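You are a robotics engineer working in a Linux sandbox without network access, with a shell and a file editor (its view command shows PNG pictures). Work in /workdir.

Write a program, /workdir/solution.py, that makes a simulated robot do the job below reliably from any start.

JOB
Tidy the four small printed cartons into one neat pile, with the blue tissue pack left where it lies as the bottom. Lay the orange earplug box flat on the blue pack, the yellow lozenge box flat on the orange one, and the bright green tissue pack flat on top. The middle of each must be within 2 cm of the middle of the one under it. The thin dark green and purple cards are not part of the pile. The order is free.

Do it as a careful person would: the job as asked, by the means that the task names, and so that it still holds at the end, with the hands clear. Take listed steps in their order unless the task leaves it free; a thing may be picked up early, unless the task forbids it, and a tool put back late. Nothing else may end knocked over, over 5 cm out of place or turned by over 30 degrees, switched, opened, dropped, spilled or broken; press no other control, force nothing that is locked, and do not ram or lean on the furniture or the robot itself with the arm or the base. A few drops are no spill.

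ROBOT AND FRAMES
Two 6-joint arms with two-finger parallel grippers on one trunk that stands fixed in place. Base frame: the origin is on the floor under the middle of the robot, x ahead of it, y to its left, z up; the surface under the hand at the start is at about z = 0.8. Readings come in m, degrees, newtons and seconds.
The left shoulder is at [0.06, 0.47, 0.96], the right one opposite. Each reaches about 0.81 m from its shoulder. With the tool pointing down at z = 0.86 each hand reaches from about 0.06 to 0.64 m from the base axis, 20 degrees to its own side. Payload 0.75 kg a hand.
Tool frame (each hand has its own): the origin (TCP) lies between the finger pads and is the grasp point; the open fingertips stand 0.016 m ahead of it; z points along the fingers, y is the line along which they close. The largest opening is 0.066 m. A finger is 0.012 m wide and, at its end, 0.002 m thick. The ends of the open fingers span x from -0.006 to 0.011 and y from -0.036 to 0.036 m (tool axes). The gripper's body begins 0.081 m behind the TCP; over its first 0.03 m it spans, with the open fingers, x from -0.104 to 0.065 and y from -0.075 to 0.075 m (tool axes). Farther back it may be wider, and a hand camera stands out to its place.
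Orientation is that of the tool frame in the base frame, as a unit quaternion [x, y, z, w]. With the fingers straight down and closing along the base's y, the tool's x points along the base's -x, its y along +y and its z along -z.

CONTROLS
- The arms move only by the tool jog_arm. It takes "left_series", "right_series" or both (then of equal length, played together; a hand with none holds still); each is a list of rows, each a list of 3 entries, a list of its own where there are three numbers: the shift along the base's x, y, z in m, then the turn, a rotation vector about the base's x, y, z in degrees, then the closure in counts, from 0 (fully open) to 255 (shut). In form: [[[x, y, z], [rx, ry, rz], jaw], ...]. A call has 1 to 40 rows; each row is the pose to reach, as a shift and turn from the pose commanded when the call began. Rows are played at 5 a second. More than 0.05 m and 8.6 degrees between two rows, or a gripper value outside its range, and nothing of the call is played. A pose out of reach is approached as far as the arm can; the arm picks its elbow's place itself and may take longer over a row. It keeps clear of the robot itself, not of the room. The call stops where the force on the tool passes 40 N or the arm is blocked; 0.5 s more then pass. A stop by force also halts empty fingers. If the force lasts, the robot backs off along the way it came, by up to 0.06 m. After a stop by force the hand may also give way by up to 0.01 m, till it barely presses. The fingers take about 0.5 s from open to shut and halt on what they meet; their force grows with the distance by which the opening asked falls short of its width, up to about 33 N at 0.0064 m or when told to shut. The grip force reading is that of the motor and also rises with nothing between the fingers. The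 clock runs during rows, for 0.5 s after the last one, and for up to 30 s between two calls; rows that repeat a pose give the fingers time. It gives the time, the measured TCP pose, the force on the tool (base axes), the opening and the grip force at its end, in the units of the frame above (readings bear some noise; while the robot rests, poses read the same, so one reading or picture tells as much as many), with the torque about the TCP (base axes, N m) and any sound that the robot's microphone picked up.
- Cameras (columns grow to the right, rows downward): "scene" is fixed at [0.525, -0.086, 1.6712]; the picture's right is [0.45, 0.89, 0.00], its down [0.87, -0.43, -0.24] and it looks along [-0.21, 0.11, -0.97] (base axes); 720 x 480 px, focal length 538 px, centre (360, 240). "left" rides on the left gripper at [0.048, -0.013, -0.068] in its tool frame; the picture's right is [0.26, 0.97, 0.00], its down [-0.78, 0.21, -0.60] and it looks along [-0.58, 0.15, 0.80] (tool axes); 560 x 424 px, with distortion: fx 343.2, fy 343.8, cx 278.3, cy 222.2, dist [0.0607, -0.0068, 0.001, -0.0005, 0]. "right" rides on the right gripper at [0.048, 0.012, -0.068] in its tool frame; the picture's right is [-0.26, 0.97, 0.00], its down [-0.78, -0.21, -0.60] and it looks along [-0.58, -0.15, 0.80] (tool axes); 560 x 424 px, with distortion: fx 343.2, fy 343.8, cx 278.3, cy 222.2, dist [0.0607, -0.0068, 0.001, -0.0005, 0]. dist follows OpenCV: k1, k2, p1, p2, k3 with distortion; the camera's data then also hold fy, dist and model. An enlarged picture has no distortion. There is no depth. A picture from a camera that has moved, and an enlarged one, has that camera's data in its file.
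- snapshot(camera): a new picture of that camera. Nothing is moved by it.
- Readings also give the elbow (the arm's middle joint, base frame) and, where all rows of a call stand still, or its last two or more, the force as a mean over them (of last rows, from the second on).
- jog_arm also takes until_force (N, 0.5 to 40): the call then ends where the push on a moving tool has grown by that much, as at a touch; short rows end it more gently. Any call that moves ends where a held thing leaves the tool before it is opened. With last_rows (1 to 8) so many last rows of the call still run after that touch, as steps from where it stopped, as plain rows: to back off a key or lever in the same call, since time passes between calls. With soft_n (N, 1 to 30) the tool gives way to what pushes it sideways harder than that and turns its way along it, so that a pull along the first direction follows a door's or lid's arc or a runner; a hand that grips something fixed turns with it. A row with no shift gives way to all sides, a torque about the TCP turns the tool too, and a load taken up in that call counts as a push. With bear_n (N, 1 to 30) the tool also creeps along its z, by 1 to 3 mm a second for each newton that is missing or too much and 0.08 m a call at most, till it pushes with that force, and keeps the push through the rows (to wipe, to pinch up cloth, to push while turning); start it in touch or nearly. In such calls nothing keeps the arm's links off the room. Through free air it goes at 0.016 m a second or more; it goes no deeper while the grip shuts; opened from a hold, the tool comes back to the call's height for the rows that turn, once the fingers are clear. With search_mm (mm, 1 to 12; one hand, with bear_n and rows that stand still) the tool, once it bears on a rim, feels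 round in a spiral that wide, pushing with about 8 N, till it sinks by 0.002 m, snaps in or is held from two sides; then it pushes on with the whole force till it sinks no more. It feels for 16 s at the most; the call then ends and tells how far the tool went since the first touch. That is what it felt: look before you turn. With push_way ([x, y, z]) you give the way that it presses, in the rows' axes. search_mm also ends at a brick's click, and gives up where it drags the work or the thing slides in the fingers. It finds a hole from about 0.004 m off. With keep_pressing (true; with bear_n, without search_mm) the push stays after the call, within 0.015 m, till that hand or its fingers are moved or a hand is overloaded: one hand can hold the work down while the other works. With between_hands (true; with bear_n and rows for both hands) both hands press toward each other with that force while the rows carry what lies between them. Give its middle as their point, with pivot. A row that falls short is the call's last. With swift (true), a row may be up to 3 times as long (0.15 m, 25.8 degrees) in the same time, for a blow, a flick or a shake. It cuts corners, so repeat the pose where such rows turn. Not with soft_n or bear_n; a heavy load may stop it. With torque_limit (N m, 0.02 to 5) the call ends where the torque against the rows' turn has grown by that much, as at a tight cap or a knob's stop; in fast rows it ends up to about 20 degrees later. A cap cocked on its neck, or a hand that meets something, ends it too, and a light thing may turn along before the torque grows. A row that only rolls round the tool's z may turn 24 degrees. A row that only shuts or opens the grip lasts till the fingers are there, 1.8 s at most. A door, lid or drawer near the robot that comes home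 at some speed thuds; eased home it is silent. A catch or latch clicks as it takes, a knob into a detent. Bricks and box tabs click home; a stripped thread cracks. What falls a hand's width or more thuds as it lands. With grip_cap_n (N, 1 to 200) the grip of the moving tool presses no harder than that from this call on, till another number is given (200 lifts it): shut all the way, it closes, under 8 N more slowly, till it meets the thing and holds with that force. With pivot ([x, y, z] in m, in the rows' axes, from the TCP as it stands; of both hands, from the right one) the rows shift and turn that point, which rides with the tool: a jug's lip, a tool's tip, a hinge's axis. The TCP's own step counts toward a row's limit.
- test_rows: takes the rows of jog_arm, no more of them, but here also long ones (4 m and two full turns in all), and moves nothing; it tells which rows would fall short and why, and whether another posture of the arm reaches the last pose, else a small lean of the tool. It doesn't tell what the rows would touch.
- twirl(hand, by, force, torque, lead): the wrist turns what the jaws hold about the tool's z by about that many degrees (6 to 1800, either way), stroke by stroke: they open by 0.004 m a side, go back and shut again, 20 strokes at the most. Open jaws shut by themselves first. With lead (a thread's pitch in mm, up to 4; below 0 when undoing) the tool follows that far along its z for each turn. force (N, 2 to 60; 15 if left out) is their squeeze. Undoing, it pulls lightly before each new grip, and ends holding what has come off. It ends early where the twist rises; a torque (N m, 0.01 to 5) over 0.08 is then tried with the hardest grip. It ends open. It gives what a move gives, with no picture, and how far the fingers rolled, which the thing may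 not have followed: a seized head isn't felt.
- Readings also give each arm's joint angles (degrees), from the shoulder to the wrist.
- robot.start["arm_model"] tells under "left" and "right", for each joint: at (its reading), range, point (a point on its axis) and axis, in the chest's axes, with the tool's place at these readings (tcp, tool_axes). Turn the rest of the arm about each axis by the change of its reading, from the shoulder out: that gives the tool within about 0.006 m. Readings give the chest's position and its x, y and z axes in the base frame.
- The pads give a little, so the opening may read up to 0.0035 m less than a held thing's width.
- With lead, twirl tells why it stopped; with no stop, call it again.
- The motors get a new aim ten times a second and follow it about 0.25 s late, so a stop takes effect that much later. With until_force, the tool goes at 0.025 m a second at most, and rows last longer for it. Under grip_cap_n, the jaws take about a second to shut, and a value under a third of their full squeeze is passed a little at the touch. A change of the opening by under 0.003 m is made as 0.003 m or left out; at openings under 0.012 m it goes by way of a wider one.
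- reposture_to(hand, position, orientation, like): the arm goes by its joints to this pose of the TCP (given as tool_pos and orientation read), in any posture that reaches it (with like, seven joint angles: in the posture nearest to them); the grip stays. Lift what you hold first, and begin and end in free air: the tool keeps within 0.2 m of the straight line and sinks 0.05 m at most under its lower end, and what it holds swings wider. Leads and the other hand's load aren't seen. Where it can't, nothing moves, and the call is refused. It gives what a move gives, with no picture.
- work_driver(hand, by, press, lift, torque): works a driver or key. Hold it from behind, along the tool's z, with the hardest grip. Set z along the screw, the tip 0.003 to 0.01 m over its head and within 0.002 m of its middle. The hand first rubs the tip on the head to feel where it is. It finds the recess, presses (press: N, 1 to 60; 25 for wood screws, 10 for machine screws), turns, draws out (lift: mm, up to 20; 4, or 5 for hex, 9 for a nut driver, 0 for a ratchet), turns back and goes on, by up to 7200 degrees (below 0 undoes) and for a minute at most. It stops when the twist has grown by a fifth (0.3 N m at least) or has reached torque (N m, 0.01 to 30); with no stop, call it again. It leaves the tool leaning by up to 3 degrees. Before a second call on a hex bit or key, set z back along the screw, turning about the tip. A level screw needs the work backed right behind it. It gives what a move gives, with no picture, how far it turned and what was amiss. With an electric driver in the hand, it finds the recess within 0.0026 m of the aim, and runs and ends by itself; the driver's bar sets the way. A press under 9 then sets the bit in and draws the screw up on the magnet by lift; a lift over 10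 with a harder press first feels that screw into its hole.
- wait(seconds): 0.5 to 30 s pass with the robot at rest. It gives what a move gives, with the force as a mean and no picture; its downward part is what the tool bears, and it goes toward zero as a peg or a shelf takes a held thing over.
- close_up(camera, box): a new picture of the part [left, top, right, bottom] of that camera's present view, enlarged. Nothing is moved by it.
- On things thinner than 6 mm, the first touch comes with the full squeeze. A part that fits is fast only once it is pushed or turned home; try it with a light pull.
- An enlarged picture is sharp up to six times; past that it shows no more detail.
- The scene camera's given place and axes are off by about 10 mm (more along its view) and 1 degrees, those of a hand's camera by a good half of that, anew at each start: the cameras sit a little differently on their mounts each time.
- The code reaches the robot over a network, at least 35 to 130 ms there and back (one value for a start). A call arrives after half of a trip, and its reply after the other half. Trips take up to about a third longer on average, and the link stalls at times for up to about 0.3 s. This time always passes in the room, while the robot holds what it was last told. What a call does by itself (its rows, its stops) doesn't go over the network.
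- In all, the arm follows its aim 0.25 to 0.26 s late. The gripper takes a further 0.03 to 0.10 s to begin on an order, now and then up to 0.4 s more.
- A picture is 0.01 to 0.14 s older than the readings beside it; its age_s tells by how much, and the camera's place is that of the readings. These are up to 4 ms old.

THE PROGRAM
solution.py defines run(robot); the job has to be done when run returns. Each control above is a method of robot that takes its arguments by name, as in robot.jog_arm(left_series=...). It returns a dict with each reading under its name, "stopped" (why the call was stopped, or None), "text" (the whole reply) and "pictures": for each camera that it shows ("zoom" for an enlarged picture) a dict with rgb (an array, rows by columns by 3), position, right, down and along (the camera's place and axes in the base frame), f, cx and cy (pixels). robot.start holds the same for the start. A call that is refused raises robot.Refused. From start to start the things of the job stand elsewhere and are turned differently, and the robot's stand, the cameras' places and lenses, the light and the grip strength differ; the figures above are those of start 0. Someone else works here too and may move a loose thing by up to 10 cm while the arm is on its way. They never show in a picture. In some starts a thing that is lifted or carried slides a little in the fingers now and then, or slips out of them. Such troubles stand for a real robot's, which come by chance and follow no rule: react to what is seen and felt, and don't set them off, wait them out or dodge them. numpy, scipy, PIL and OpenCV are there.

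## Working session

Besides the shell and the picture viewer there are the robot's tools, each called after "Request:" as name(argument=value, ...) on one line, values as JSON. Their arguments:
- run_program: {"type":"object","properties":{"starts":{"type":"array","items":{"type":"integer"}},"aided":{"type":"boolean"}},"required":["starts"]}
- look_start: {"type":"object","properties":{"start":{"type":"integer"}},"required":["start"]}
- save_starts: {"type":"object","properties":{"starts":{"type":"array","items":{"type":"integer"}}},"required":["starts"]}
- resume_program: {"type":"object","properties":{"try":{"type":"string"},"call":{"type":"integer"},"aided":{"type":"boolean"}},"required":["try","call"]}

Start 0 reads:
t: 0.0
left_tool_pos: [0.331, 0.1253, 1.0353]
left_orientation: [0.0, 1.0, 0.005, -0.005]
left_wrist_force: [0.8, 1.1, -0.6]
left_wrist_torque: [-0.03, -0.06, -0.03]
left_grip_width: 0.0659
left_grip_force: 0.0
left_joint angles: [51.7, 16.3, 0.0, 73.0, 0.1, 91.6, 51.7]
left_elbow: [0.147, 0.359, 1.2311]
right_tool_pos: [0.4026, -0.1868, 0.9755]
right_orientation: [0.003, 1.0, -0.004, -0.005]
right_wrist_force: [0.3, 0.2, 0.2]
right_wrist_torque: [-0.01, 0.03, -0.01]
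right_grip_width: 0.0659
right_grip_force: 0.0
right_joint angles: [39.5, 18.4, 0.0, 81.3, 0.1, 81.0, 39.8]
right_elbow: [0.177, -0.3739, 1.2259]
chest position: [-0.0, 0.0001, 0.9601]
chest axes: [[1.0, 0.0, 0.0], [0.0, 1.0, 0.0], [0.0, 0.0, 1.0]]
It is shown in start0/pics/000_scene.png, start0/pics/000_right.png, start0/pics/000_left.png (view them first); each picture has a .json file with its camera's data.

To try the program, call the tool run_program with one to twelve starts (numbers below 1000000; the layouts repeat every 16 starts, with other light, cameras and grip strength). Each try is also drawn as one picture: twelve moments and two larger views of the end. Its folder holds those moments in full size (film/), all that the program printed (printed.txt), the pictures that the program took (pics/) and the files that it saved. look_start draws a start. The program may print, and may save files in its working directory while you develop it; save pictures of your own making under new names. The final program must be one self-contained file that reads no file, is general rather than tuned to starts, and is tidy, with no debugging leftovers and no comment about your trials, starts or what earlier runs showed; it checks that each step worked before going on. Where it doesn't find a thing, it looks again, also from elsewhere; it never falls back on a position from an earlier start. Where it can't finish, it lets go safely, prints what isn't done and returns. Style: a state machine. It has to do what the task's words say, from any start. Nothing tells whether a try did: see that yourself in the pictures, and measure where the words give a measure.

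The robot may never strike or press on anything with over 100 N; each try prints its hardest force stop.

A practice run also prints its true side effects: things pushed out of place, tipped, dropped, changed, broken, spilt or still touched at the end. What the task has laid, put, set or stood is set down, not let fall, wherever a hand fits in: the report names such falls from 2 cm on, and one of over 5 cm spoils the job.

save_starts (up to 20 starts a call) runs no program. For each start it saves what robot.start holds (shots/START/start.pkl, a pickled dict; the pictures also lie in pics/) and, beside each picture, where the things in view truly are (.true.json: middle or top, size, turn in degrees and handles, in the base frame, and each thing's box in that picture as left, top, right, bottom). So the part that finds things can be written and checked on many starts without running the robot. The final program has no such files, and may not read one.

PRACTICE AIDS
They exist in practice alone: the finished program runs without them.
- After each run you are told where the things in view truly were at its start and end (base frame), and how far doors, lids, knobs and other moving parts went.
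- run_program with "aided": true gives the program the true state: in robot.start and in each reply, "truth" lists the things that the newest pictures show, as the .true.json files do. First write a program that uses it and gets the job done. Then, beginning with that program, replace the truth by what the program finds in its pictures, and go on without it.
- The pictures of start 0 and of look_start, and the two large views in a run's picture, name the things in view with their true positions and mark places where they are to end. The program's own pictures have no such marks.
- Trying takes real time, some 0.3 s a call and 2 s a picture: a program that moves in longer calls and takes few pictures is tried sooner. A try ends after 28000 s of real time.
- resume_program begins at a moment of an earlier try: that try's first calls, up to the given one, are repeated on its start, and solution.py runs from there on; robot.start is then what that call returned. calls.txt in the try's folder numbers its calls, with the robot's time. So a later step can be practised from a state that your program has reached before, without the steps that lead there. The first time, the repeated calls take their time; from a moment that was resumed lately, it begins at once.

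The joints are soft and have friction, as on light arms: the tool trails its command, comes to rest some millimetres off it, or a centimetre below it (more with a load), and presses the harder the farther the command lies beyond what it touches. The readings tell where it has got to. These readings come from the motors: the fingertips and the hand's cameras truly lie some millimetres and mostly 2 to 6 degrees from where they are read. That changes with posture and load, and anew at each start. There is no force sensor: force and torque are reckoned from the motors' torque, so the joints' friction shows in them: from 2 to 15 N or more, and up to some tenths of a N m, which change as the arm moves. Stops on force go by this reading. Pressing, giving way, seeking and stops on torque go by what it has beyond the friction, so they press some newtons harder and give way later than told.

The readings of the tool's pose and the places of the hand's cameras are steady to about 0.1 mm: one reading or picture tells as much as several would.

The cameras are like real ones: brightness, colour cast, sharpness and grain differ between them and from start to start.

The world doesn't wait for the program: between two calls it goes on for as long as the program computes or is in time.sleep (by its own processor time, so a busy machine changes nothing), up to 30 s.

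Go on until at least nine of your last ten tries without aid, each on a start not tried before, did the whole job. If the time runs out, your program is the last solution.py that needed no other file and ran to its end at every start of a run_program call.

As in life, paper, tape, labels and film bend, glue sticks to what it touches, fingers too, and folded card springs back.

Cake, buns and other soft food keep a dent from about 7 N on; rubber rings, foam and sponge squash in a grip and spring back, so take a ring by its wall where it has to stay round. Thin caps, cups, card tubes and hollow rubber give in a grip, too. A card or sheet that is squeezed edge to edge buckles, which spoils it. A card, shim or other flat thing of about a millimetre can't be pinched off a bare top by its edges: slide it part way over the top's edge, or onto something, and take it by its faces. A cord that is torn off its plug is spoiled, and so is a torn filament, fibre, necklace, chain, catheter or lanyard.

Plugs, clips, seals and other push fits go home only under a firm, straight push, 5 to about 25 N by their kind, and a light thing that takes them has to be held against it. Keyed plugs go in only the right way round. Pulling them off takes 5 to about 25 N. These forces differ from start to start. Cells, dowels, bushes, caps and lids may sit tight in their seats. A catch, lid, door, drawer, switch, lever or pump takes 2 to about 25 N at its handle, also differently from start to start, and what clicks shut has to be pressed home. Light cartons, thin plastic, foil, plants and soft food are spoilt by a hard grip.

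```bash
cd /workdir; ls -laR . | head -50; cat start0/pics/*.json; nproc; python3 -c "import cv2, scipy, numpy; print(cv2.__version__, scipy.__version__, numpy.__version__)"
```

```text
.:
total 16
drwxr-xr-x  4 agent agent 4096 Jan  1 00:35 .
drwxr-xr-x 22 root  root  4096 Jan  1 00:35 ..
drwxr-xr-x  2 agent agent 4096 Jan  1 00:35 pics
drwxr-xr-x  3 agent agent 4096 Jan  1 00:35 start0

./pics:
total 8
drwxr-xr-x 2 agent agent 4096 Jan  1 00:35 .
drwxr-xr-x 4 agent agent 4096 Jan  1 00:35 ..

./start0:
total 12
drwxr-xr-x 3 agent agent 4096 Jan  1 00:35 .
drwxr-xr-x 4 agent agent 4096 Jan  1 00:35 ..
drwxr-xr-x 2 agent agent 4096 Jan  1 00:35 pics

./start0/pics:
total 1116
drwxr-xr-x 2 agent agent   4096 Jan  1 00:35 .
drwxr-xr-x 3 agent agent   4096 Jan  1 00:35 ..
-rw-r--r-- 1 agent agent    275 Jan  1  1970 000_left.json
-rw-r--r-- 1 agent agent 309710 Jan  1  1970 000_left.png
-rw-r--r-- 1 agent agent    279 Jan  1  1970 000_right.json
-rw-r--r-- 1 agent agent 280408 Jan  1  1970 000_right.png
-rw-r--r-- 1 agent agent    194 Jan  1  1970 000_scene.json
-rw-r--r-- 1 agent agent 527482 Jan  1  1970 000_scene.png
{"position": [0.2848, 0.1116, 1.1036], "right": [-0.2572, 0.9663, 0.0119], "down": [0.781, 0.2005, 0.5914], "along": [0.5691, 0.1614, -0.8063], "f": 343.2, "cx": 278.3, "cy": 222.2, "fy": 343.8, "dist": [0.0607, -0.0068, 0.001, -0.0005, 0], "model": "radial", "age_s": 0.099}{"position": [0.3552, -0.1744, 1.0431], "right": [0.2599, 0.9656, -0.0088], "down": [0.7808, -0.2048, 0.5903], "along": [0.5682, -0.1603, -0.8072], "f": 343.2, "cx": 278.3, "cy": 222.2, "fy": 343.8, "dist": [0.0607, -0.0068, 0.001, -0.0005, 0], "model": "radial", "age_s": 0.088}{"position": [0.525, -0.086, 1.6712], "right": [0.4467, 0.8947, 0.0], "down": [0.8685, -0.4336, -0.2403], "along":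 [-0.215, 0.1073, -0.9707], "f": 538.2, "cx": 360.0, "cy": 240.0, "age_s": 0.11}2
4.12.0 1.16.1 2.3.5
```

View /workdir/start0/pics/000_scene.png

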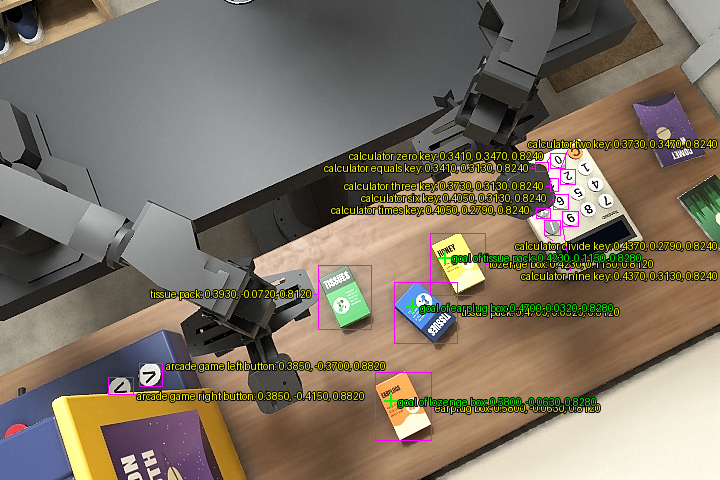

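View /workdir/start0/pics/000_right.png

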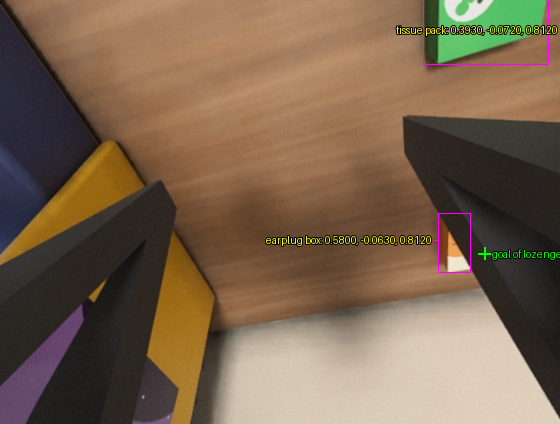

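View /workdir/start0/pics/000_left.png

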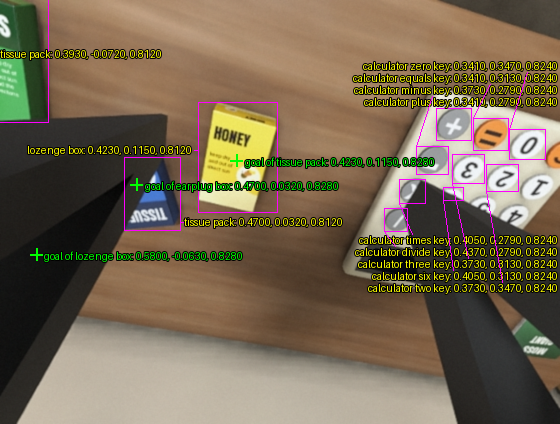

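Request:
save_starts(starts=[0,1,2,3,4,5,6,7,8,9,10,11,12,13,14,15])

```text
shots/0: start.pkl, pics/000_scene.true.json, pics/000_right.true.json, pics/000_left.true.json
shots/1: start.pkl, pics/000_scene.true.json, pics/000_right.true.json, pics/000_left.true.json
shots/2: start.pkl, pics/000_scene.true.json, pics/000_right.true.json, pics/000_left.true.json
shots/3: start.pkl, pics/000_scene.true.json, pics/000_right.true.json, pics/000_left.true.json
shots/4: start.pkl, pics/000_scene.true.json, pics/000_right.true.json, pics/000_left.true.json
shots/5: start.pkl, pics/000_scene.true.json, pics/000_right.true.json, pics/000_left.true.json
shots/6: start.pkl, pics/000_scene.true.json, pics/000_right.true.json, pics/000_left.true.json
shots/7: start.pkl, pics/000_scene.true.json, pics/000_right.true.json, pics/000_left.true.json
shots/8: start.pkl, pics/000_scene.true.json, pics/000_right.true.json, pics/000_left.true.json
shots/9: start.pkl, pics/000_scene.true.json, pics/000_right.true.json, pics/000_left.true.json
shots/10: start.pkl, pics/000_scene.true.json, pics/000_right.true.json, pics/000_left.true.json
shots/11: start.pkl, pics/000_scene.true.json, pics/000_right.true.json, pics/000_left.true.json
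shots/12: start.pkl, pics/000_scene.true.json, pics/000_right.true.json, pics/000_left.true.json
shots/13: start.pkl, pics/000_scene.true.json, pics/000_right.true.json, pics/000_left.true.json
shots/14: start.pkl, pics/000_scene.true.json, pics/000_right.true.json, pics/000_left.true.json
shots/15: start.pkl, pics/000_scene.true.json, pics/000_right.true.json, pics/000_left.true.json
```

```bash
cd /workdir; ls shots/0 shots/0/pics; cat shots/0/pics/000_scene.true.json; echo; python3 -c "
import pickle
s=pickle.load(open('shots/0/start.pkl','rb'))
for k,v in s.items():
    if k=='pictures':
        for c,p in v.items(): print(c,{a:(b if a!='rgb' else b.shape) for a,b in p.items()})
    else: print(k,v)
"
```

```text
shots/0:
pics
start.pkl

shots/0/pics:
000_left.json
000_left.png
000_left.true.json
000_right.json
000_right.png
000_right.true.json
000_scene.json
000_scene.png
000_scene.true.json
{"time_s": 0.0, "things": [{"name": "earplug box", "centre": [0.58, -0.063, 0.812], "size": [0.052, 0.085, 0.025], "yaw": 90.0, "tilt": 0, "foot_top_z": [0.8, 0.825], "box": [375, 372, 431, 440]}, {"name": "tissue pack", "centre": [0.47, 0.032, 0.812], "size": [0.052, 0.085, 0.025], "yaw": -69.0, "tilt": 0, "foot_top_z": [0.8, 0.825], "box": [394, 282, 457, 343]}, {"name": "lozenge box", "centre": [0.423, 0.115, 0.812], "size": [0.052, 0.085, 0.025], "yaw": 90.0, "tilt": 0, "foot_top_z": [0.8, 0.825], "box": [430, 233, 485, 295]}, {"name": "tissue pack", "centre": [0.393, -0.072, 0.812], "size": [0.052, 0.085, 0.025], "yaw": 90.0, "tilt": 0, "foot_top_z": [0.8, 0.825], "box": [318, 265, 371, 329]}, {"name": "arcade game left button", "centre": [0.385, -0.37, 0.882], "handles": [[0.385, -0.37, 0.886]], "moves": "slides", "axis": [0.0, 0.0, -1.0], "now": -0.0, "shut_open": [0.0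, 0.003], "box": [139, 363, 162, 386]}, {"name": "arcade game right button", "centre": [0.385, -0.415, 0.882], "handles": [[0.385, -0.415, 0.886]], "moves": "slides", "axis": [0.0, 0.0, -1.0], "now": -0.0, "shut_open": [0.0, 0.003], "box": [108, 377, 133, 394]}, {"name": "calculator plus key", "centre": [0.341, 0.279, 0.824], "handles": [[0.341, 0.279, 0.826]], "moves": "slides", "axis": [0.0, 0.0, -1.0], "now": -0.0, "shut_open": [0.0, 0.002]}, {"name": "calculator minus key", "centre": [0.373, 0.279, 0.824], "handles": [[0.373, 0.279, 0.826]], "moves": "slides", "axis": [0.0, 0.0, -1.0], "now": -0.0, "shut_open": [0.0, 0.002]}, {"name": "calculator times key", "centre": [0.405, 0.279, 0.824], "handles": [[0.405, 0.279, 0.826]], "moves": "slides", "axis": [0.0, 0.0, -1.0], "now": -0.0, "shut_open": [0.0, 0.002], "box": [536, 208, 550, 218]}, {"name": "calculator divide key", "centre": [0.437, 0.279, 0.824], "handles": [[0.437, 0.279, 0.826]], "moves": "slides", "axis": [0.0, 0.0, -1.0], "now": -0.0, "shut_open": [0.0, 0.002], "box": [544, 220, 560, 235]}, {"name": "calculator equals key", "centre": [0.341, 0.313, 0.824], "handles": [[0.341, 0.313, 0.826]], "moves": "slides", "axis": [0.0, 0.0, -1.0], "now": -0.0, "shut_open": [0.0, 0.002], "box": [535, 162, 548, 171]}, {"name": "calculator three key", "centre": [0.373, 0.313, 0.824], "handles": [[0.373, 0.313, 0.826]], "moves": "slides", "axis": [0.0, 0.0, -1.0], "now": -0.0, "shut_open": [0.0, 0.002], "box": [550, 178, 558, 191]}, {"name": "calculator six key", "centre": [0.405, 0.313, 0.824], "handles": [[0.405, 0.313, 0.826]], "moves": "slides", "axis": [0.0, 0.0, -1.0], "now": -0.0, "shut_open": [0.0, 0.002], "box": [553, 194, 568, 209]}, {"name": "calculator nine key", "centre": [0.437, 0.313, 0.824], "handles": [[0.437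, 0.313, 0.826]], "moves": "slides", "axis": [0.0, 0.0, -1.0], "now": -0.0, "shut_open": [0.0, 0.002], "box": [562, 211, 578, 226]}, {"name": "calculator zero key", "centre": [0.341, 0.347, 0.824], "handles": [[0.341, 0.347, 0.826]], "moves": "slides", "axis": [0.0, 0.0, -1.0], "now": -0.0, "shut_open": [0.0, 0.002], "box": [550, 153, 565, 168]}, {"name": "calculator two key", "centre": [0.373, 0.347, 0.824], "handles": [[0.373, 0.347, 0.826]], "moves": "slides", "axis": [0.0, 0.0, -1.0], "now": -0.0, "shut_open": [0.0, 0.002], "box": [560, 169, 575, 184]}]}
stopped None
text t: 0.0
left_tool_pos: [0.331, 0.1253, 1.0353]
left_orientation: [0.0, 1.0, 0.005, -0.005]
left_wrist_force: [0.8, 1.1, -0.6]
left_wrist_torque: [-0.03, -0.06, -0.03]
left_grip_width: 0.0659
left_grip_force: 0.0
left_joint angles: [51.7, 16.3, 0.0, 73.0, 0.1, 91.6, 51.7]
left_elbow: [0.147, 0.359, 1.2311]
right_tool_pos: [0.4026, -0.1868, 0.9755]
right_orientation: [0.003, 1.0, -0.004, -0.005]
right_wrist_force: [0.3, 0.2, 0.2]
right_wrist_torque: [-0.01, 0.03, -0.01]
right_grip_width: 0.0659
right_grip_force: 0.0
right_joint angles: [39.5, 18.4, 0.0, 81.3, 0.1, 81.0, 39.8]
right_elbow: [0.177, -0.3739, 1.2259]
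chest position: [-0.0, 0.0001, 0.9601]
chest axes: [[1.0, 0.0, 0.0], [0.0, 1.0, 0.0], [0.0, 0.0, 1.0]]
t 0.0
left_tool_pos [0.331, 0.1253, 1.0353]
left_orientation [0.0, 1.0, 0.005, -0.005]
left_wrist_force [0.8, 1.1, -0.6]
left_wrist_torque [-0.03, -0.06, -0.03]
left_grip_width 0.0659
left_grip_force 0.0
left_joint angles [51.7, 16.3, 0.0, 73.0, 0.1, 91.6, 51.7]
left_elbow [0.147, 0.359, 1.2311]
right_tool_pos [0.4026, -0.1868, 0.9755]
right_orientation [0.003, 1.0, -0.004, -0.005]
right_wrist_force [0.3, 0.2, 0.2]
right_wrist_torque [-0.01, 0.03, -0.01]
right_grip_width 0.0659
right_grip_force 0.0
right_joint angles [39.5, 18.4, 0.0, 81.3, 0.1, 81.0, 39.8]
right_elbow [0.177, -0.3739, 1.2259]
chest position [-0.0, 0.0001, 0.9601]
chest axes [[1.0, 0.0, 0.0], [0.0, 1.0, 0.0], [0.0, 0.0, 1.0]]
scene {'position': array([ 0.525 , -0.086 ,  1.6712]), 'right': array([0.4467, 0.8947, 0.    ]), 'down': array([ 0.8685, -0.4336, -0.2403]), 'along': array([-0.215 ,  0.1073, -0.9707]), 'f': 538.2, 'cx': 360.0, 'cy': 240.0, 'age_s': 0.11, 'rgb': (480, 720, 3)}
right {'position': array([ 0.3552, -0.1744,  1.0431]), 'right': array([ 0.2599,  0.9656, -0.0088]), 'down': array([ 0.7808, -0.2048,  0.5903]), 'along': array([ 0.5682, -0.1603, -0.8072]), 'f': 343.2, 'cx': 278.3, 'cy': 222.2, 'fy': 343.8, 'dist': array([ 0.0607, -0.0068,  0.001 , -0.0005,  0.    ]), 'model': 'radial', 'age_s': 0.088, 'rgb': (424, 560, 3)}
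left {'position': array([0.2848, 0.1116, 1.1036]), 'right': array([-0.2572,  0.9663,  0.0119]), 'down': array([0.781 , 0.2005, 0.5914]), 'along': array([ 0.5691,  0.1614, -0.8063]), 'f': 343.2, 'cx': 278.3, 'cy': 222.2, 'fy': 343.8, 'dist': array([ 0.0607, -0.0068,  0.001 , -0.0005,  0.    ]), 'model': 'radial', 'age_s': 0.099, 'rgb': (424, 560, 3)}
arm_model {'left': {'at': [51.75, 16.29, 0.0, 72.96, 0.12, 91.58, 51.72], 'range': [[-175.0, 175.0], [-104.0, 70.0], [0.0, 0.0], [2.0, 178.0], [-175.0, 175.0], [-105.0, 126.0], [-175.0, 175.0]], 'point': [[0.06, 0.47, -0.048], [0.06, 0.47, 0.0], [0.06, 0.47, 0.0], [0.1475, 0.359, 0.2713], [0.2713, 0.202, 0.2739], [0.3332, 0.1235, 0.2752], [0.3321, 0.1245, 0.1704]], 'axis': [[0.0, 0.0, -1.0], [0.7853, 0.6191, 0.0], [0.0, 0.0, 0.0], [0.7853, 0.6191, 0.0], [-0.6191, 0.7852, -0.013], [0.7853, 0.6191, -0.0021], [0.0106, -0.0101, 0.9999]], 'slides': [False, False, False, False, False, False, False], 'tcp': [0.3312, 0.1255, 0.0754], 'tool_axes': [[-1.0, -0.0004, 0.0098], [-0.0003, 0.9999, 0.0101], [-0.0099, 0.0101, -0.9999]]}, 'right': {'at': [39.54, 18.4, 0.0, 81.32, 0.12, 80.99, 39.76], 'range': [[-175.0, 175.0], [-104.0, 70.0], [0.0, 0.0], [2.0, 178.0], [-175.0, 175.0], [-105.0, 126.0], [-175.0, 175.0]], 'point': [[0.06, -0.47, -0.0481], [0.06, -0.47, 0.0], [0.06, -0.47, 0.0], [0.1766, -0.3737, 0.2659], [0.3286, -0.2482, 0.2321], [0.4046, -0.1855, 0.2152], [0.4035, -0.1861, 0.1105]], 'axis': [[0.0, 0.0, 1.0], [-0.6367, 0.7712, 0.0], [0.0, 0.0, 0.0], [-0.6367, 0.7712, 0.0], [0.7601, 0.6275, -0.1689], [-0.6364, 0.7714, 0.0021], [-0.011, -0.0063, -0.9999]], 'slides': [False, False, False, False, False, False, False], 'tcp': [0.4025, -0.1867, 0.0155], 'tool_axes': [[-0.9999, 0.0051, 0.0101], [0.005, 1.0, -0.0063], [-0.0102, -0.0063,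 -0.9999]]}}
```

```bash
cd /workdir; mkdir -p my; python3 -c "
import pickle, numpy as np
from PIL import Image
for g in range(4):
    ims=[pickle.load(open(f'shots/{i}/start.pkl','rb'))['pictures']['scene']['rgb'] for i in range(4*g,4*g+4)]
    print([i.shape for i in ims])
    Image.fromarray(np.vstack([np.hstack(ims[:2]),np.hstack(ims[2:])])).save(f'my/scenes{g}.png')
"
```

```text
[(480, 720, 3), (480, 720, 3), (480, 720, 3), (480, 720, 3)]
[(480, 720, 3), (480, 720, 3), (480, 720, 3), (480, 720, 3)]
[(480, 720, 3), (480, 720, 3), (480, 720, 3), (480, 720, 3)]
[(480, 720, 3), (480, 720, 3), (480, 720, 3), (480, 720, 3)]
```

View /workdir/my/scenes0.png

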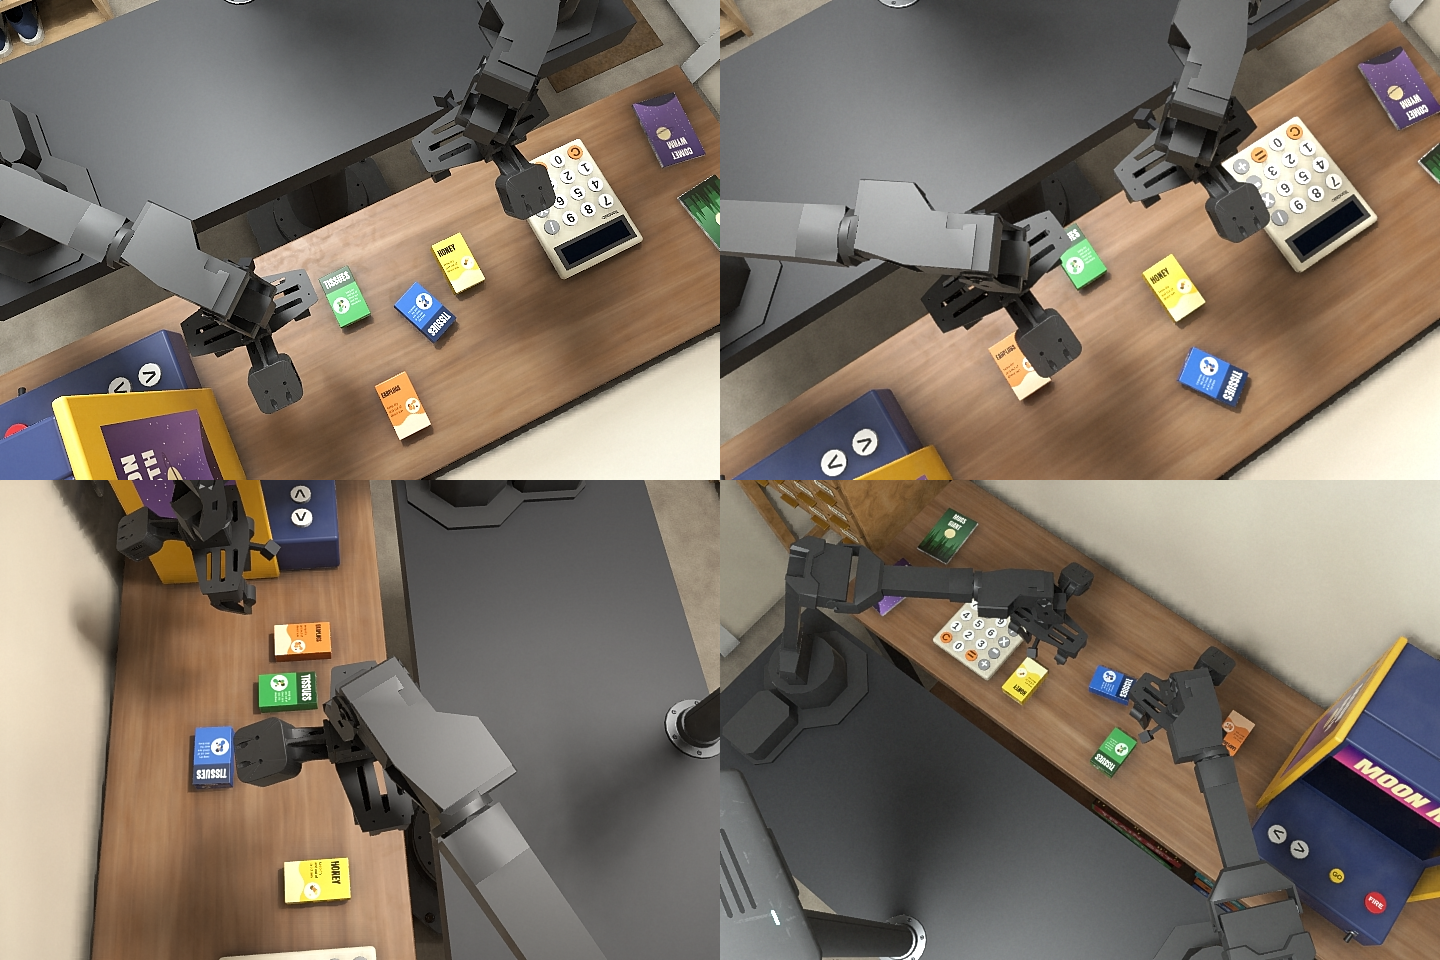

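View /workdir/my/scenes1.png

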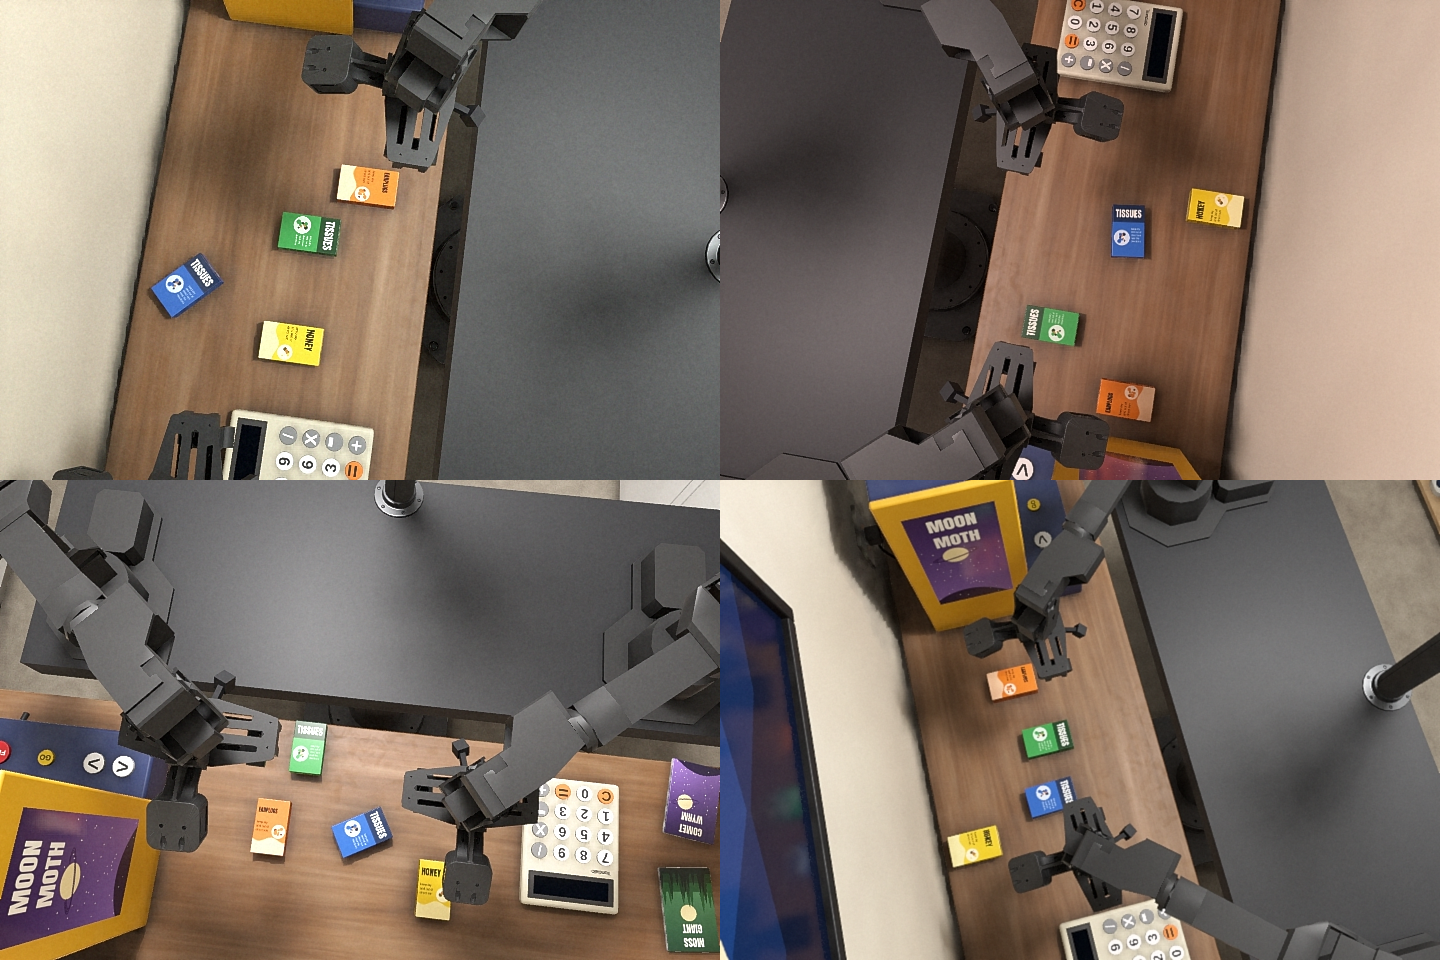

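View /workdir/my/scenes2.png

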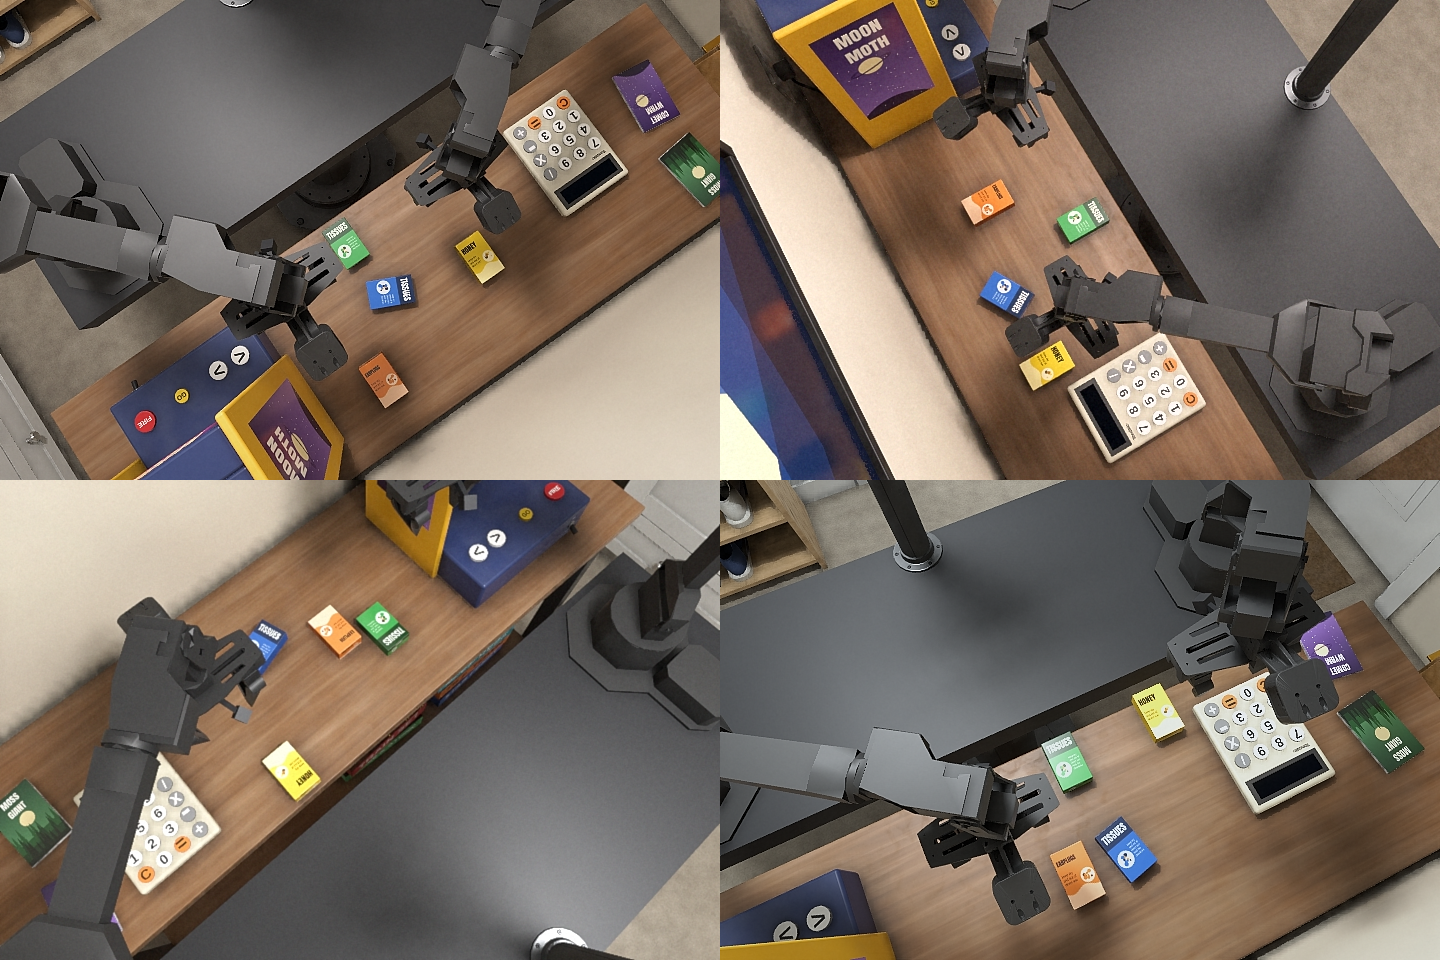

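View /workdir/my/scenes3.png

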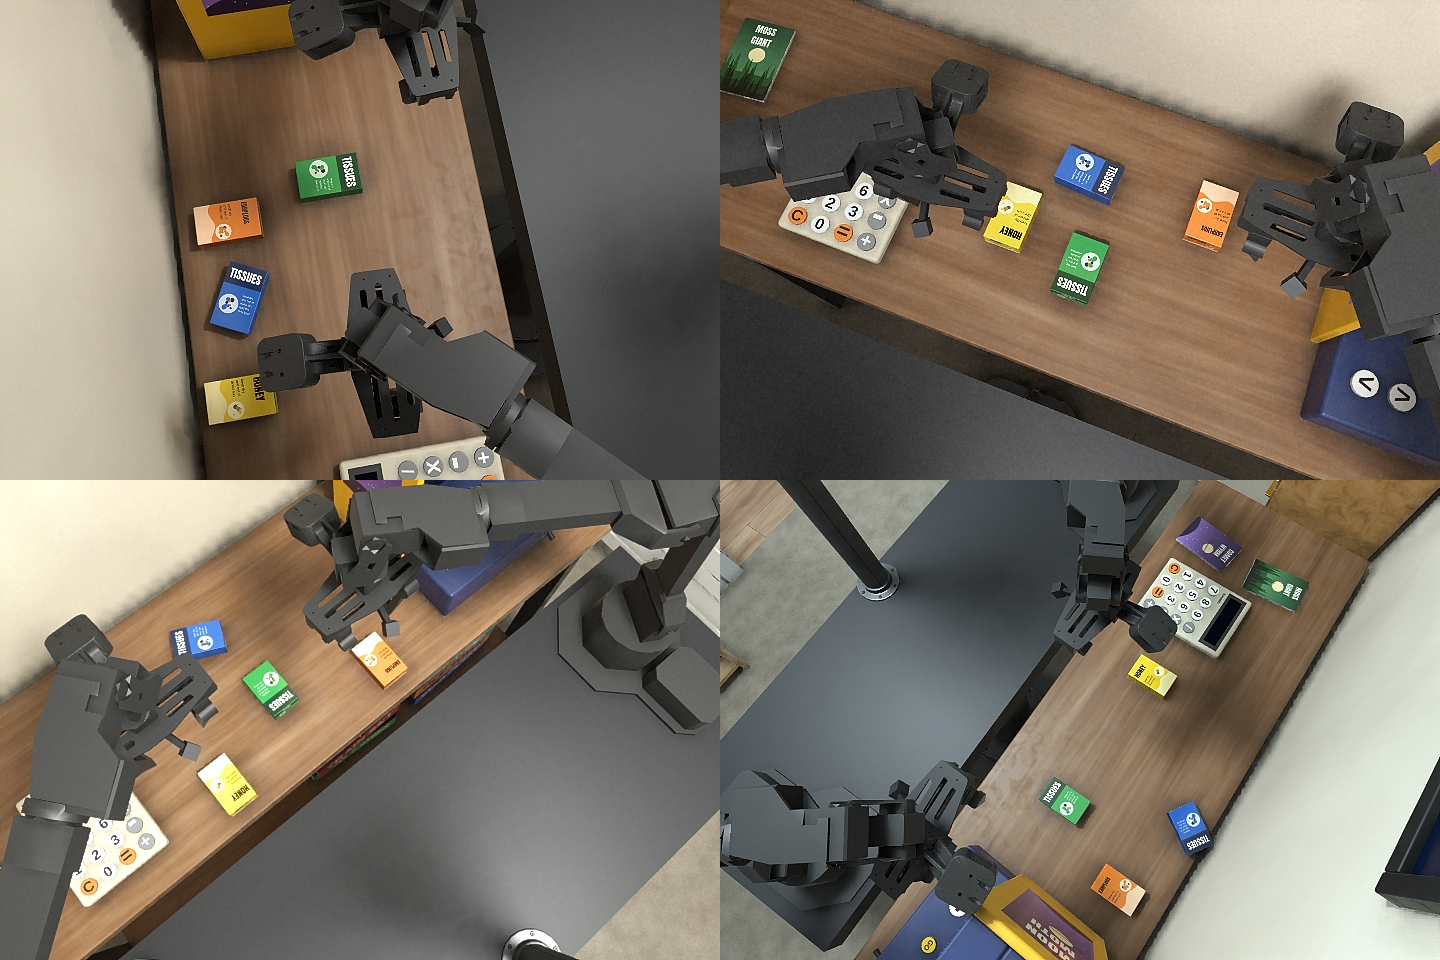

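```bash
cd /workdir; python3 -c "
import pickle, json, numpy as np
for i in range(16):
    s=pickle.load(open(f'shots/{i}/start.pkl','rb'))
    print(i, 'L',s['left_tool_pos'],'R',s['right_tool_pos'],'chest',s['chest position'], 'cam',s['pictures']['scene']['position'],s['pictures']['scene']['f'],s['pictures']['left']['f'])
    for t in json.load(open(f'shots/{i}/pics/000_scene.true.json'))['things']:
        if 'size' in t: print('    ',t['name'],t['centre'],t['size'],t['yaw'],t['tilt'],t['foot_top_z'])
"
```

```text
0 L [0.331, 0.1253, 1.0353] R [0.4026, -0.1868, 0.9755] chest [-0.0, 0.0001, 0.9601] cam [ 0.525  -0.086   1.6712] 538.2 343.2
     earplug box [0.58, -0.063, 0.812] [0.052, 0.085, 0.025] 90.0 0 [0.8, 0.825]
     tissue pack [0.47, 0.032, 0.812] [0.052, 0.085, 0.025] -69.0 0 [0.8, 0.825]
     lozenge box [0.423, 0.115, 0.812] [0.052, 0.085, 0.025] 90.0 0 [0.8, 0.825]
     tissue pack [0.393, -0.072, 0.812] [0.052, 0.085, 0.025] 90.0 0 [0.8, 0.825]
1 L [0.3327, 0.1213, 1.0169] R [0.3365, -0.1083, 1.0285] chest [-0.0001, -0.0001, 0.96] cam [ 0.4649 -0.0947  1.7026] 609.9 343.2
     earplug box [0.406, -0.158, 0.812] [0.052, 0.085, 0.025] 90.0 0 [0.8, 0.825]
     tissue pack [0.57, 0.061, 0.812] [0.052, 0.085, 0.025] -58.0 0 [0.8, 0.825]
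     lozenge box [0.436, 0.087, 0.812] [0.052, 0.085, 0.025] 90.0 0 [0.8, 0.825]
     tissue pack [0.319, -0.005, 0.812] [0.052, 0.085, 0.025] 90.0 0 [0.8, 0.825]
     calculator [0.42, 0.33, 0.811] [0.15, 0.2, 0.022] -90.0 0 [0.8, 0.822]
2 L [0.2714, 0.1031, 1.0605] R [0.4093, -0.1863, 0.9755] chest [0.0, 0.0, 0.9601] cam [0.2952 0.271  1.6554] 614.3 343.2
     earplug box [0.346, -0.192, 0.812] [0.052, 0.085, 0.025] 90.0 0 [0.8, 0.825]
     tissue pack [0.48, -0.014, 0.812] [0.052, 0.085, 0.025] -1.0 0 [0.8, 0.825]
     lozenge box [0.34, 0.169, 0.812] [0.052, 0.085, 0.025] 90.0 0 [0.8, 0.825]
     tissue pack [0.371, -0.109, 0.812] [0.052, 0.085, 0.025] 90.0 0 [0.8, 0.825]
     arcade game [0.425, -0.47, 1.013] [0.304, 0.29, 0.425] -90.0 0 [0.8, 1.225]
     calculator [0.37, 0.33, 0.811] [0.15, 0.2, 0.022] -90.0 0 [0.8, 0.822]
3 L [0.3399, 0.0972, 0.9753] R [0.3083, -0.1733, 1.0569] chest [-0.0001, 0.0, 0.96] cam [-0.029  -0.2679  2.0407] 659.4 343.2
     earplug box [0.471, -0.255, 0.812] [0.052, 0.085, 0.025] 90.0 0 [0.8, 0.825]
     tissue pack [0.416, -0.005, 0.812] [0.052, 0.085, 0.025] -165.0 0 [0.8, 0.825]
     lozenge box [0.316, 0.143, 0.812] [0.052, 0.085, 0.025] 90.0 0 [0.8, 0.825]
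     tissue pack [0.301, -0.09, 0.812] [0.052, 0.085, 0.025] 90.0 0 [0.8, 0.825]
     calculator [0.37, 0.28, 0.811] [0.15, 0.2, 0.022] -90.0 0 [0.8, 0.822]
4 L [0.4423, 0.3443, 1.0507] R [0.283, -0.0634, 1.068] chest [-0.0001, -0.0002, 0.96] cam [0.3037 0.1783 1.7557] 659.4 343.2
     earplug box [0.325, -0.035, 0.812] [0.052, 0.085, 0.025] 90.0 0 [0.8, 0.825]
     tissue pack [0.562, 0.143, 0.812] [0.052, 0.085, 0.025] 135.0 0 [0.8, 0.825]
     lozenge box [0.402, 0.204, 0.812] [0.052, 0.085, 0.025] 90.0 0 [0.8, 0.825]
     tissue pack [0.399, 0.046, 0.812] [0.052, 0.085, 0.025] 90.0 0 [0.8, 0.825]
     calculator [0.37, 0.38, 0.811] [0.15, 0.2, 0.022] -90.0 0 [0.8, 0.822]
5 L [0.3248, 0.1409, 1.0069] R [0.3645, -0.2055, 1.0472] chest [0.0, 0.0001, 0.96] cam [ 0.443  -0.0854  1.7272] 570.3 343.2
     earplug box [0.522, -0.207, 0.812] [0.052, 0.085, 0.025] 90.0 0 [0.8, 0.825]
     tissue pack [0.485, 0.058, 0.812] [0.052, 0.085, 0.025] 8.0 0 [0.8, 0.825]
     lozenge box [0.62, 0.118, 0.812] [0.052, 0.085, 0.025] 90.0 0 [0.8, 0.825]
     tissue pack [0.386, -0.112, 0.812] [0.052, 0.085, 0.025] 90.0 0 [0.8, 0.825]
     arcade game [0.474, -0.419, 1.013] [0.304, 0.29, 0.425] -90.0 0 [0.8, 1.225]
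6 L [0.3348, 0.1132, 0.9961] R [0.3149, -0.1624, 1.0946] chest [0.0001, 0.0, 0.9599] cam [ 0.3997 -0.0024  1.6913] 541.8 343.2
     earplug box [0.398, -0.145, 0.812] [0.052, 0.085, 0.025] 90.0 0 [0.8, 0.825]
     tissue pack [0.39, 0.0, 0.812] [0.052, 0.085, 0.025] 29.0 0 [0.8, 0.825]
     lozenge box [0.464, 0.121, 0.812] [0.052, 0.085, 0.025] 90.0 0 [0.8, 0.825]
     tissue pack [0.265, -0.103, 0.812] [0.052, 0.085, 0.025] 90.0 0 [0.8, 0.825]
     calculator [0.37, 0.33, 0.811] [0.15, 0.2, 0.022] -90.0 0 [0.8, 0.822]
7 L [0.3862, 0.16, 0.976] R [0.3829, -0.1663, 0.9754] chest [-0.0003, -0.0001, 0.9598] cam [0.4285 0.2177 2.0082] 659.4 343.2
     earplug box [0.452, -0.181, 0.812] [0.052, 0.085, 0.025] 90.0 0 [0.8, 0.825]
     tissue pack [0.431, 0.043, 0.812] [0.052, 0.085, 0.025] 92.0 0 [0.8, 0.825]
     lozenge box [0.58, 0.094, 0.812] [0.052, 0.085, 0.025] 90.0 0 [0.8, 0.825]
     tissue pack [0.413, -0.061, 0.812] [0.052, 0.085, 0.025] 90.0 0 [0.8, 0.825]
     calculator [0.37, 0.33, 0.811] [0.15, 0.2, 0.022] -90.0 0 [0.8, 0.822]
8 L [0.3445, 0.0803, 0.975] R [0.3584, -0.2156, 1.066] chest [-0.0001, 0.0, 0.9601] cam [ 0.4016 -0.1218  1.7448] 497.6 343.2
     earplug box [0.57, -0.197, 0.812] [0.052, 0.085, 0.025] 90.0 0 [0.8, 0.825]
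     tissue pack [0.446, -0.094, 0.812] [0.052, 0.085, 0.025] -25.0 0 [0.8, 0.825]
     lozenge box [0.488, 0.079, 0.812] [0.052, 0.085, 0.025] 90.0 0 [0.8, 0.825]
     tissue pack [0.324, -0.111, 0.812] [0.052, 0.085, 0.025] 90.0 0 [0.8, 0.825]
     calculator [0.42, 0.33, 0.811] [0.15, 0.2, 0.022] -90.0 0 [0.8, 0.822]
9 L [0.3842, 0.1655, 0.9752] R [0.3258, -0.1392, 1.0411] chest [0.0, -0.0001, 0.9599] cam [0.4401 0.247  2.0296] 659.4 343.2
     earplug box [0.429, -0.111, 0.812] [0.052, 0.085, 0.025] 90.0 0 [0.8, 0.825]
     tissue pack [0.481, 0.059, 0.812] [0.052, 0.085, 0.025] 30.0 0 [0.8, 0.825]
     lozenge box [0.48, 0.205, 0.812] [0.052, 0.085, 0.025] 90.0 0 [0.8, 0.825]
     tissue pack [0.292, 0.007, 0.812] [0.052, 0.085, 0.025] 90.0 0 [0.8, 0.825]
     calculator [0.37, 0.33, 0.811] [0.15, 0.2, 0.022] -90.0 0 [0.8, 0.822]
10 L [0.3264, 0.1381, 1.0365] R [0.343, -0.237, 1.0953] chest [0.0, 0.0001, 0.9601] cam [0.0557 0.1525 1.6694] 525.9 343.2
     earplug box [0.415, -0.107, 0.812] [0.052, 0.085, 0.025] 90.0 0 [0.8, 0.825]
     tissue pack [0.479, 0.009, 0.812] [0.052, 0.085, 0.025] -163.0 0 [0.8, 0.825]
     lozenge box [0.27, 0.112, 0.812] [0.052, 0.085, 0.025] 90.0 0 [0.8, 0.825]
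     tissue pack [0.363, -0.175, 0.812] [0.052, 0.085, 0.025] 90.0 0 [0.8, 0.825]
     arcade game [0.425, -0.47, 1.013] [0.304, 0.29, 0.425] -90.0 0 [0.8, 1.225]
     calculator [0.37, 0.33, 0.811] [0.15, 0.2, 0.022] -90.0 0 [0.8, 0.822]
11 L [0.3244, 0.2642, 1.0938] R [0.3502, -0.0514, 0.9742] chest [-0.0, 0.0, 0.9599] cam [ 0.4821 -0.0036  1.6449] 532.0 343.2
     earplug box [0.43, 0.017, 0.812] [0.052, 0.085, 0.025] 90.0 0 [0.8, 0.825]
     tissue pack [0.428, 0.099, 0.812] [0.052, 0.085, 0.025] 103.0 0 [0.8, 0.825]
     lozenge box [0.254, 0.249, 0.812] [0.052, 0.085, 0.025] 90.0 0 [0.8, 0.825]
     tissue pack [0.265, 0.077, 0.812] [0.052, 0.085, 0.025] 90.0 0 [0.8, 0.825]
12 L [0.3948, 0.138, 0.9754] R [0.3208, -0.1489, 1.0481] chest [-0.0001, 0.0001, 0.9601] cam [0.4212 0.1577 1.6765] 659.4 343.2
     earplug box [0.565, -0.073, 0.812] [0.052, 0.085, 0.025] 90.0 0 [0.8, 0.825]
     tissue pack [0.563, 0.03, 0.812] [0.052, 0.085, 0.025] 154.0 0 [0.8, 0.825]
     lozenge box [0.579, 0.157, 0.812] [0.052, 0.085, 0.025] 90.0 0 [0.8, 0.825]
     tissue pack [0.422, -0.113, 0.812] [0.052, 0.085, 0.025] 90.0 0 [0.8, 0.825]
     calculator [0.37, 0.33, 0.811] [0.15, 0.2, 0.022] -90.0 0 [0.8, 0.822]
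     arcade game [0.425, -0.47, 1.013] [0.304, 0.29, 0.425] -90.0 0 [0.8, 1.225]
13 L [0.3376, 0.1064, 0.9754] R [0.3857, -0.2617, 1.0536] chest [-0.0002, -0.0001, 0.96] cam [ 0.1511 -0.1242  1.6708] 659.4 343.2
     earplug box [0.497, -0.192, 0.812] [0.052, 0.085, 0.025] 90.0 0 [0.8, 0.825]
     tissue pack [0.493, -0.014, 0.812] [0.052, 0.085, 0.025] 176.0 0 [0.8, 0.825]
     lozenge box [0.397, 0.061, 0.812] [0.052, 0.085, 0.025] 90.0 0 [0.8, 0.825]
     tissue pack [0.361, -0.05, 0.812] [0.052, 0.085, 0.025] 90.0 0 [0.8, 0.825]
     calculator [0.37, 0.28, 0.811] [0.15, 0.2, 0.022] -90.0 0 [0.8, 0.822]
14 L [0.3013, 0.186, 1.0755] R [0.2764, -0.0877, 1.0538] chest [0.0001, 0.0001, 0.9601] cam [0.0613 0.1209 1.6904] 550.6 343.2
     earplug box [0.29, -0.138, 0.812] [0.052, 0.085, 0.025] 90.0 0 [0.8, 0.825]
     tissue pack [0.513, 0.075, 0.812] [0.052, 0.085, 0.025] -25.0 0 [0.8, 0.825]
     lozenge box [0.284, 0.183, 0.812] [0.052, 0.085, 0.025] 90.0 0 [0.8, 0.825]
     tissue pack [0.365, 0.034, 0.812] [0.052, 0.085, 0.025] 90.0 0 [0.8, 0.825]
15 L [0.2815, 0.0679, 1.0574] R [0.3135, -0.2675, 1.1167] chest [-0.0002, 0.0002, 0.96] cam [ 0.4637 -0.2126  1.7351] 475.9 343.2
     earplug box [0.544, -0.233, 0.812] [0.052, 0.085, 0.025] 90.0 0 [0.8, 0.825]
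     tissue pack [0.597, -0.067, 0.812] [0.052, 0.085, 0.025] -122.0 0 [0.8, 0.825]
     lozenge box [0.38, 0.149, 0.812] [0.052, 0.085, 0.025] 90.0 0 [0.8, 0.825]
     tissue pack [0.374, -0.156, 0.812] [0.052, 0.085, 0.025] 90.0 0 [0.8, 0.825]
     arcade game [0.419, -0.462, 1.013] [0.304, 0.29, 0.425] -94.0 0 [0.8, 1.225]
```

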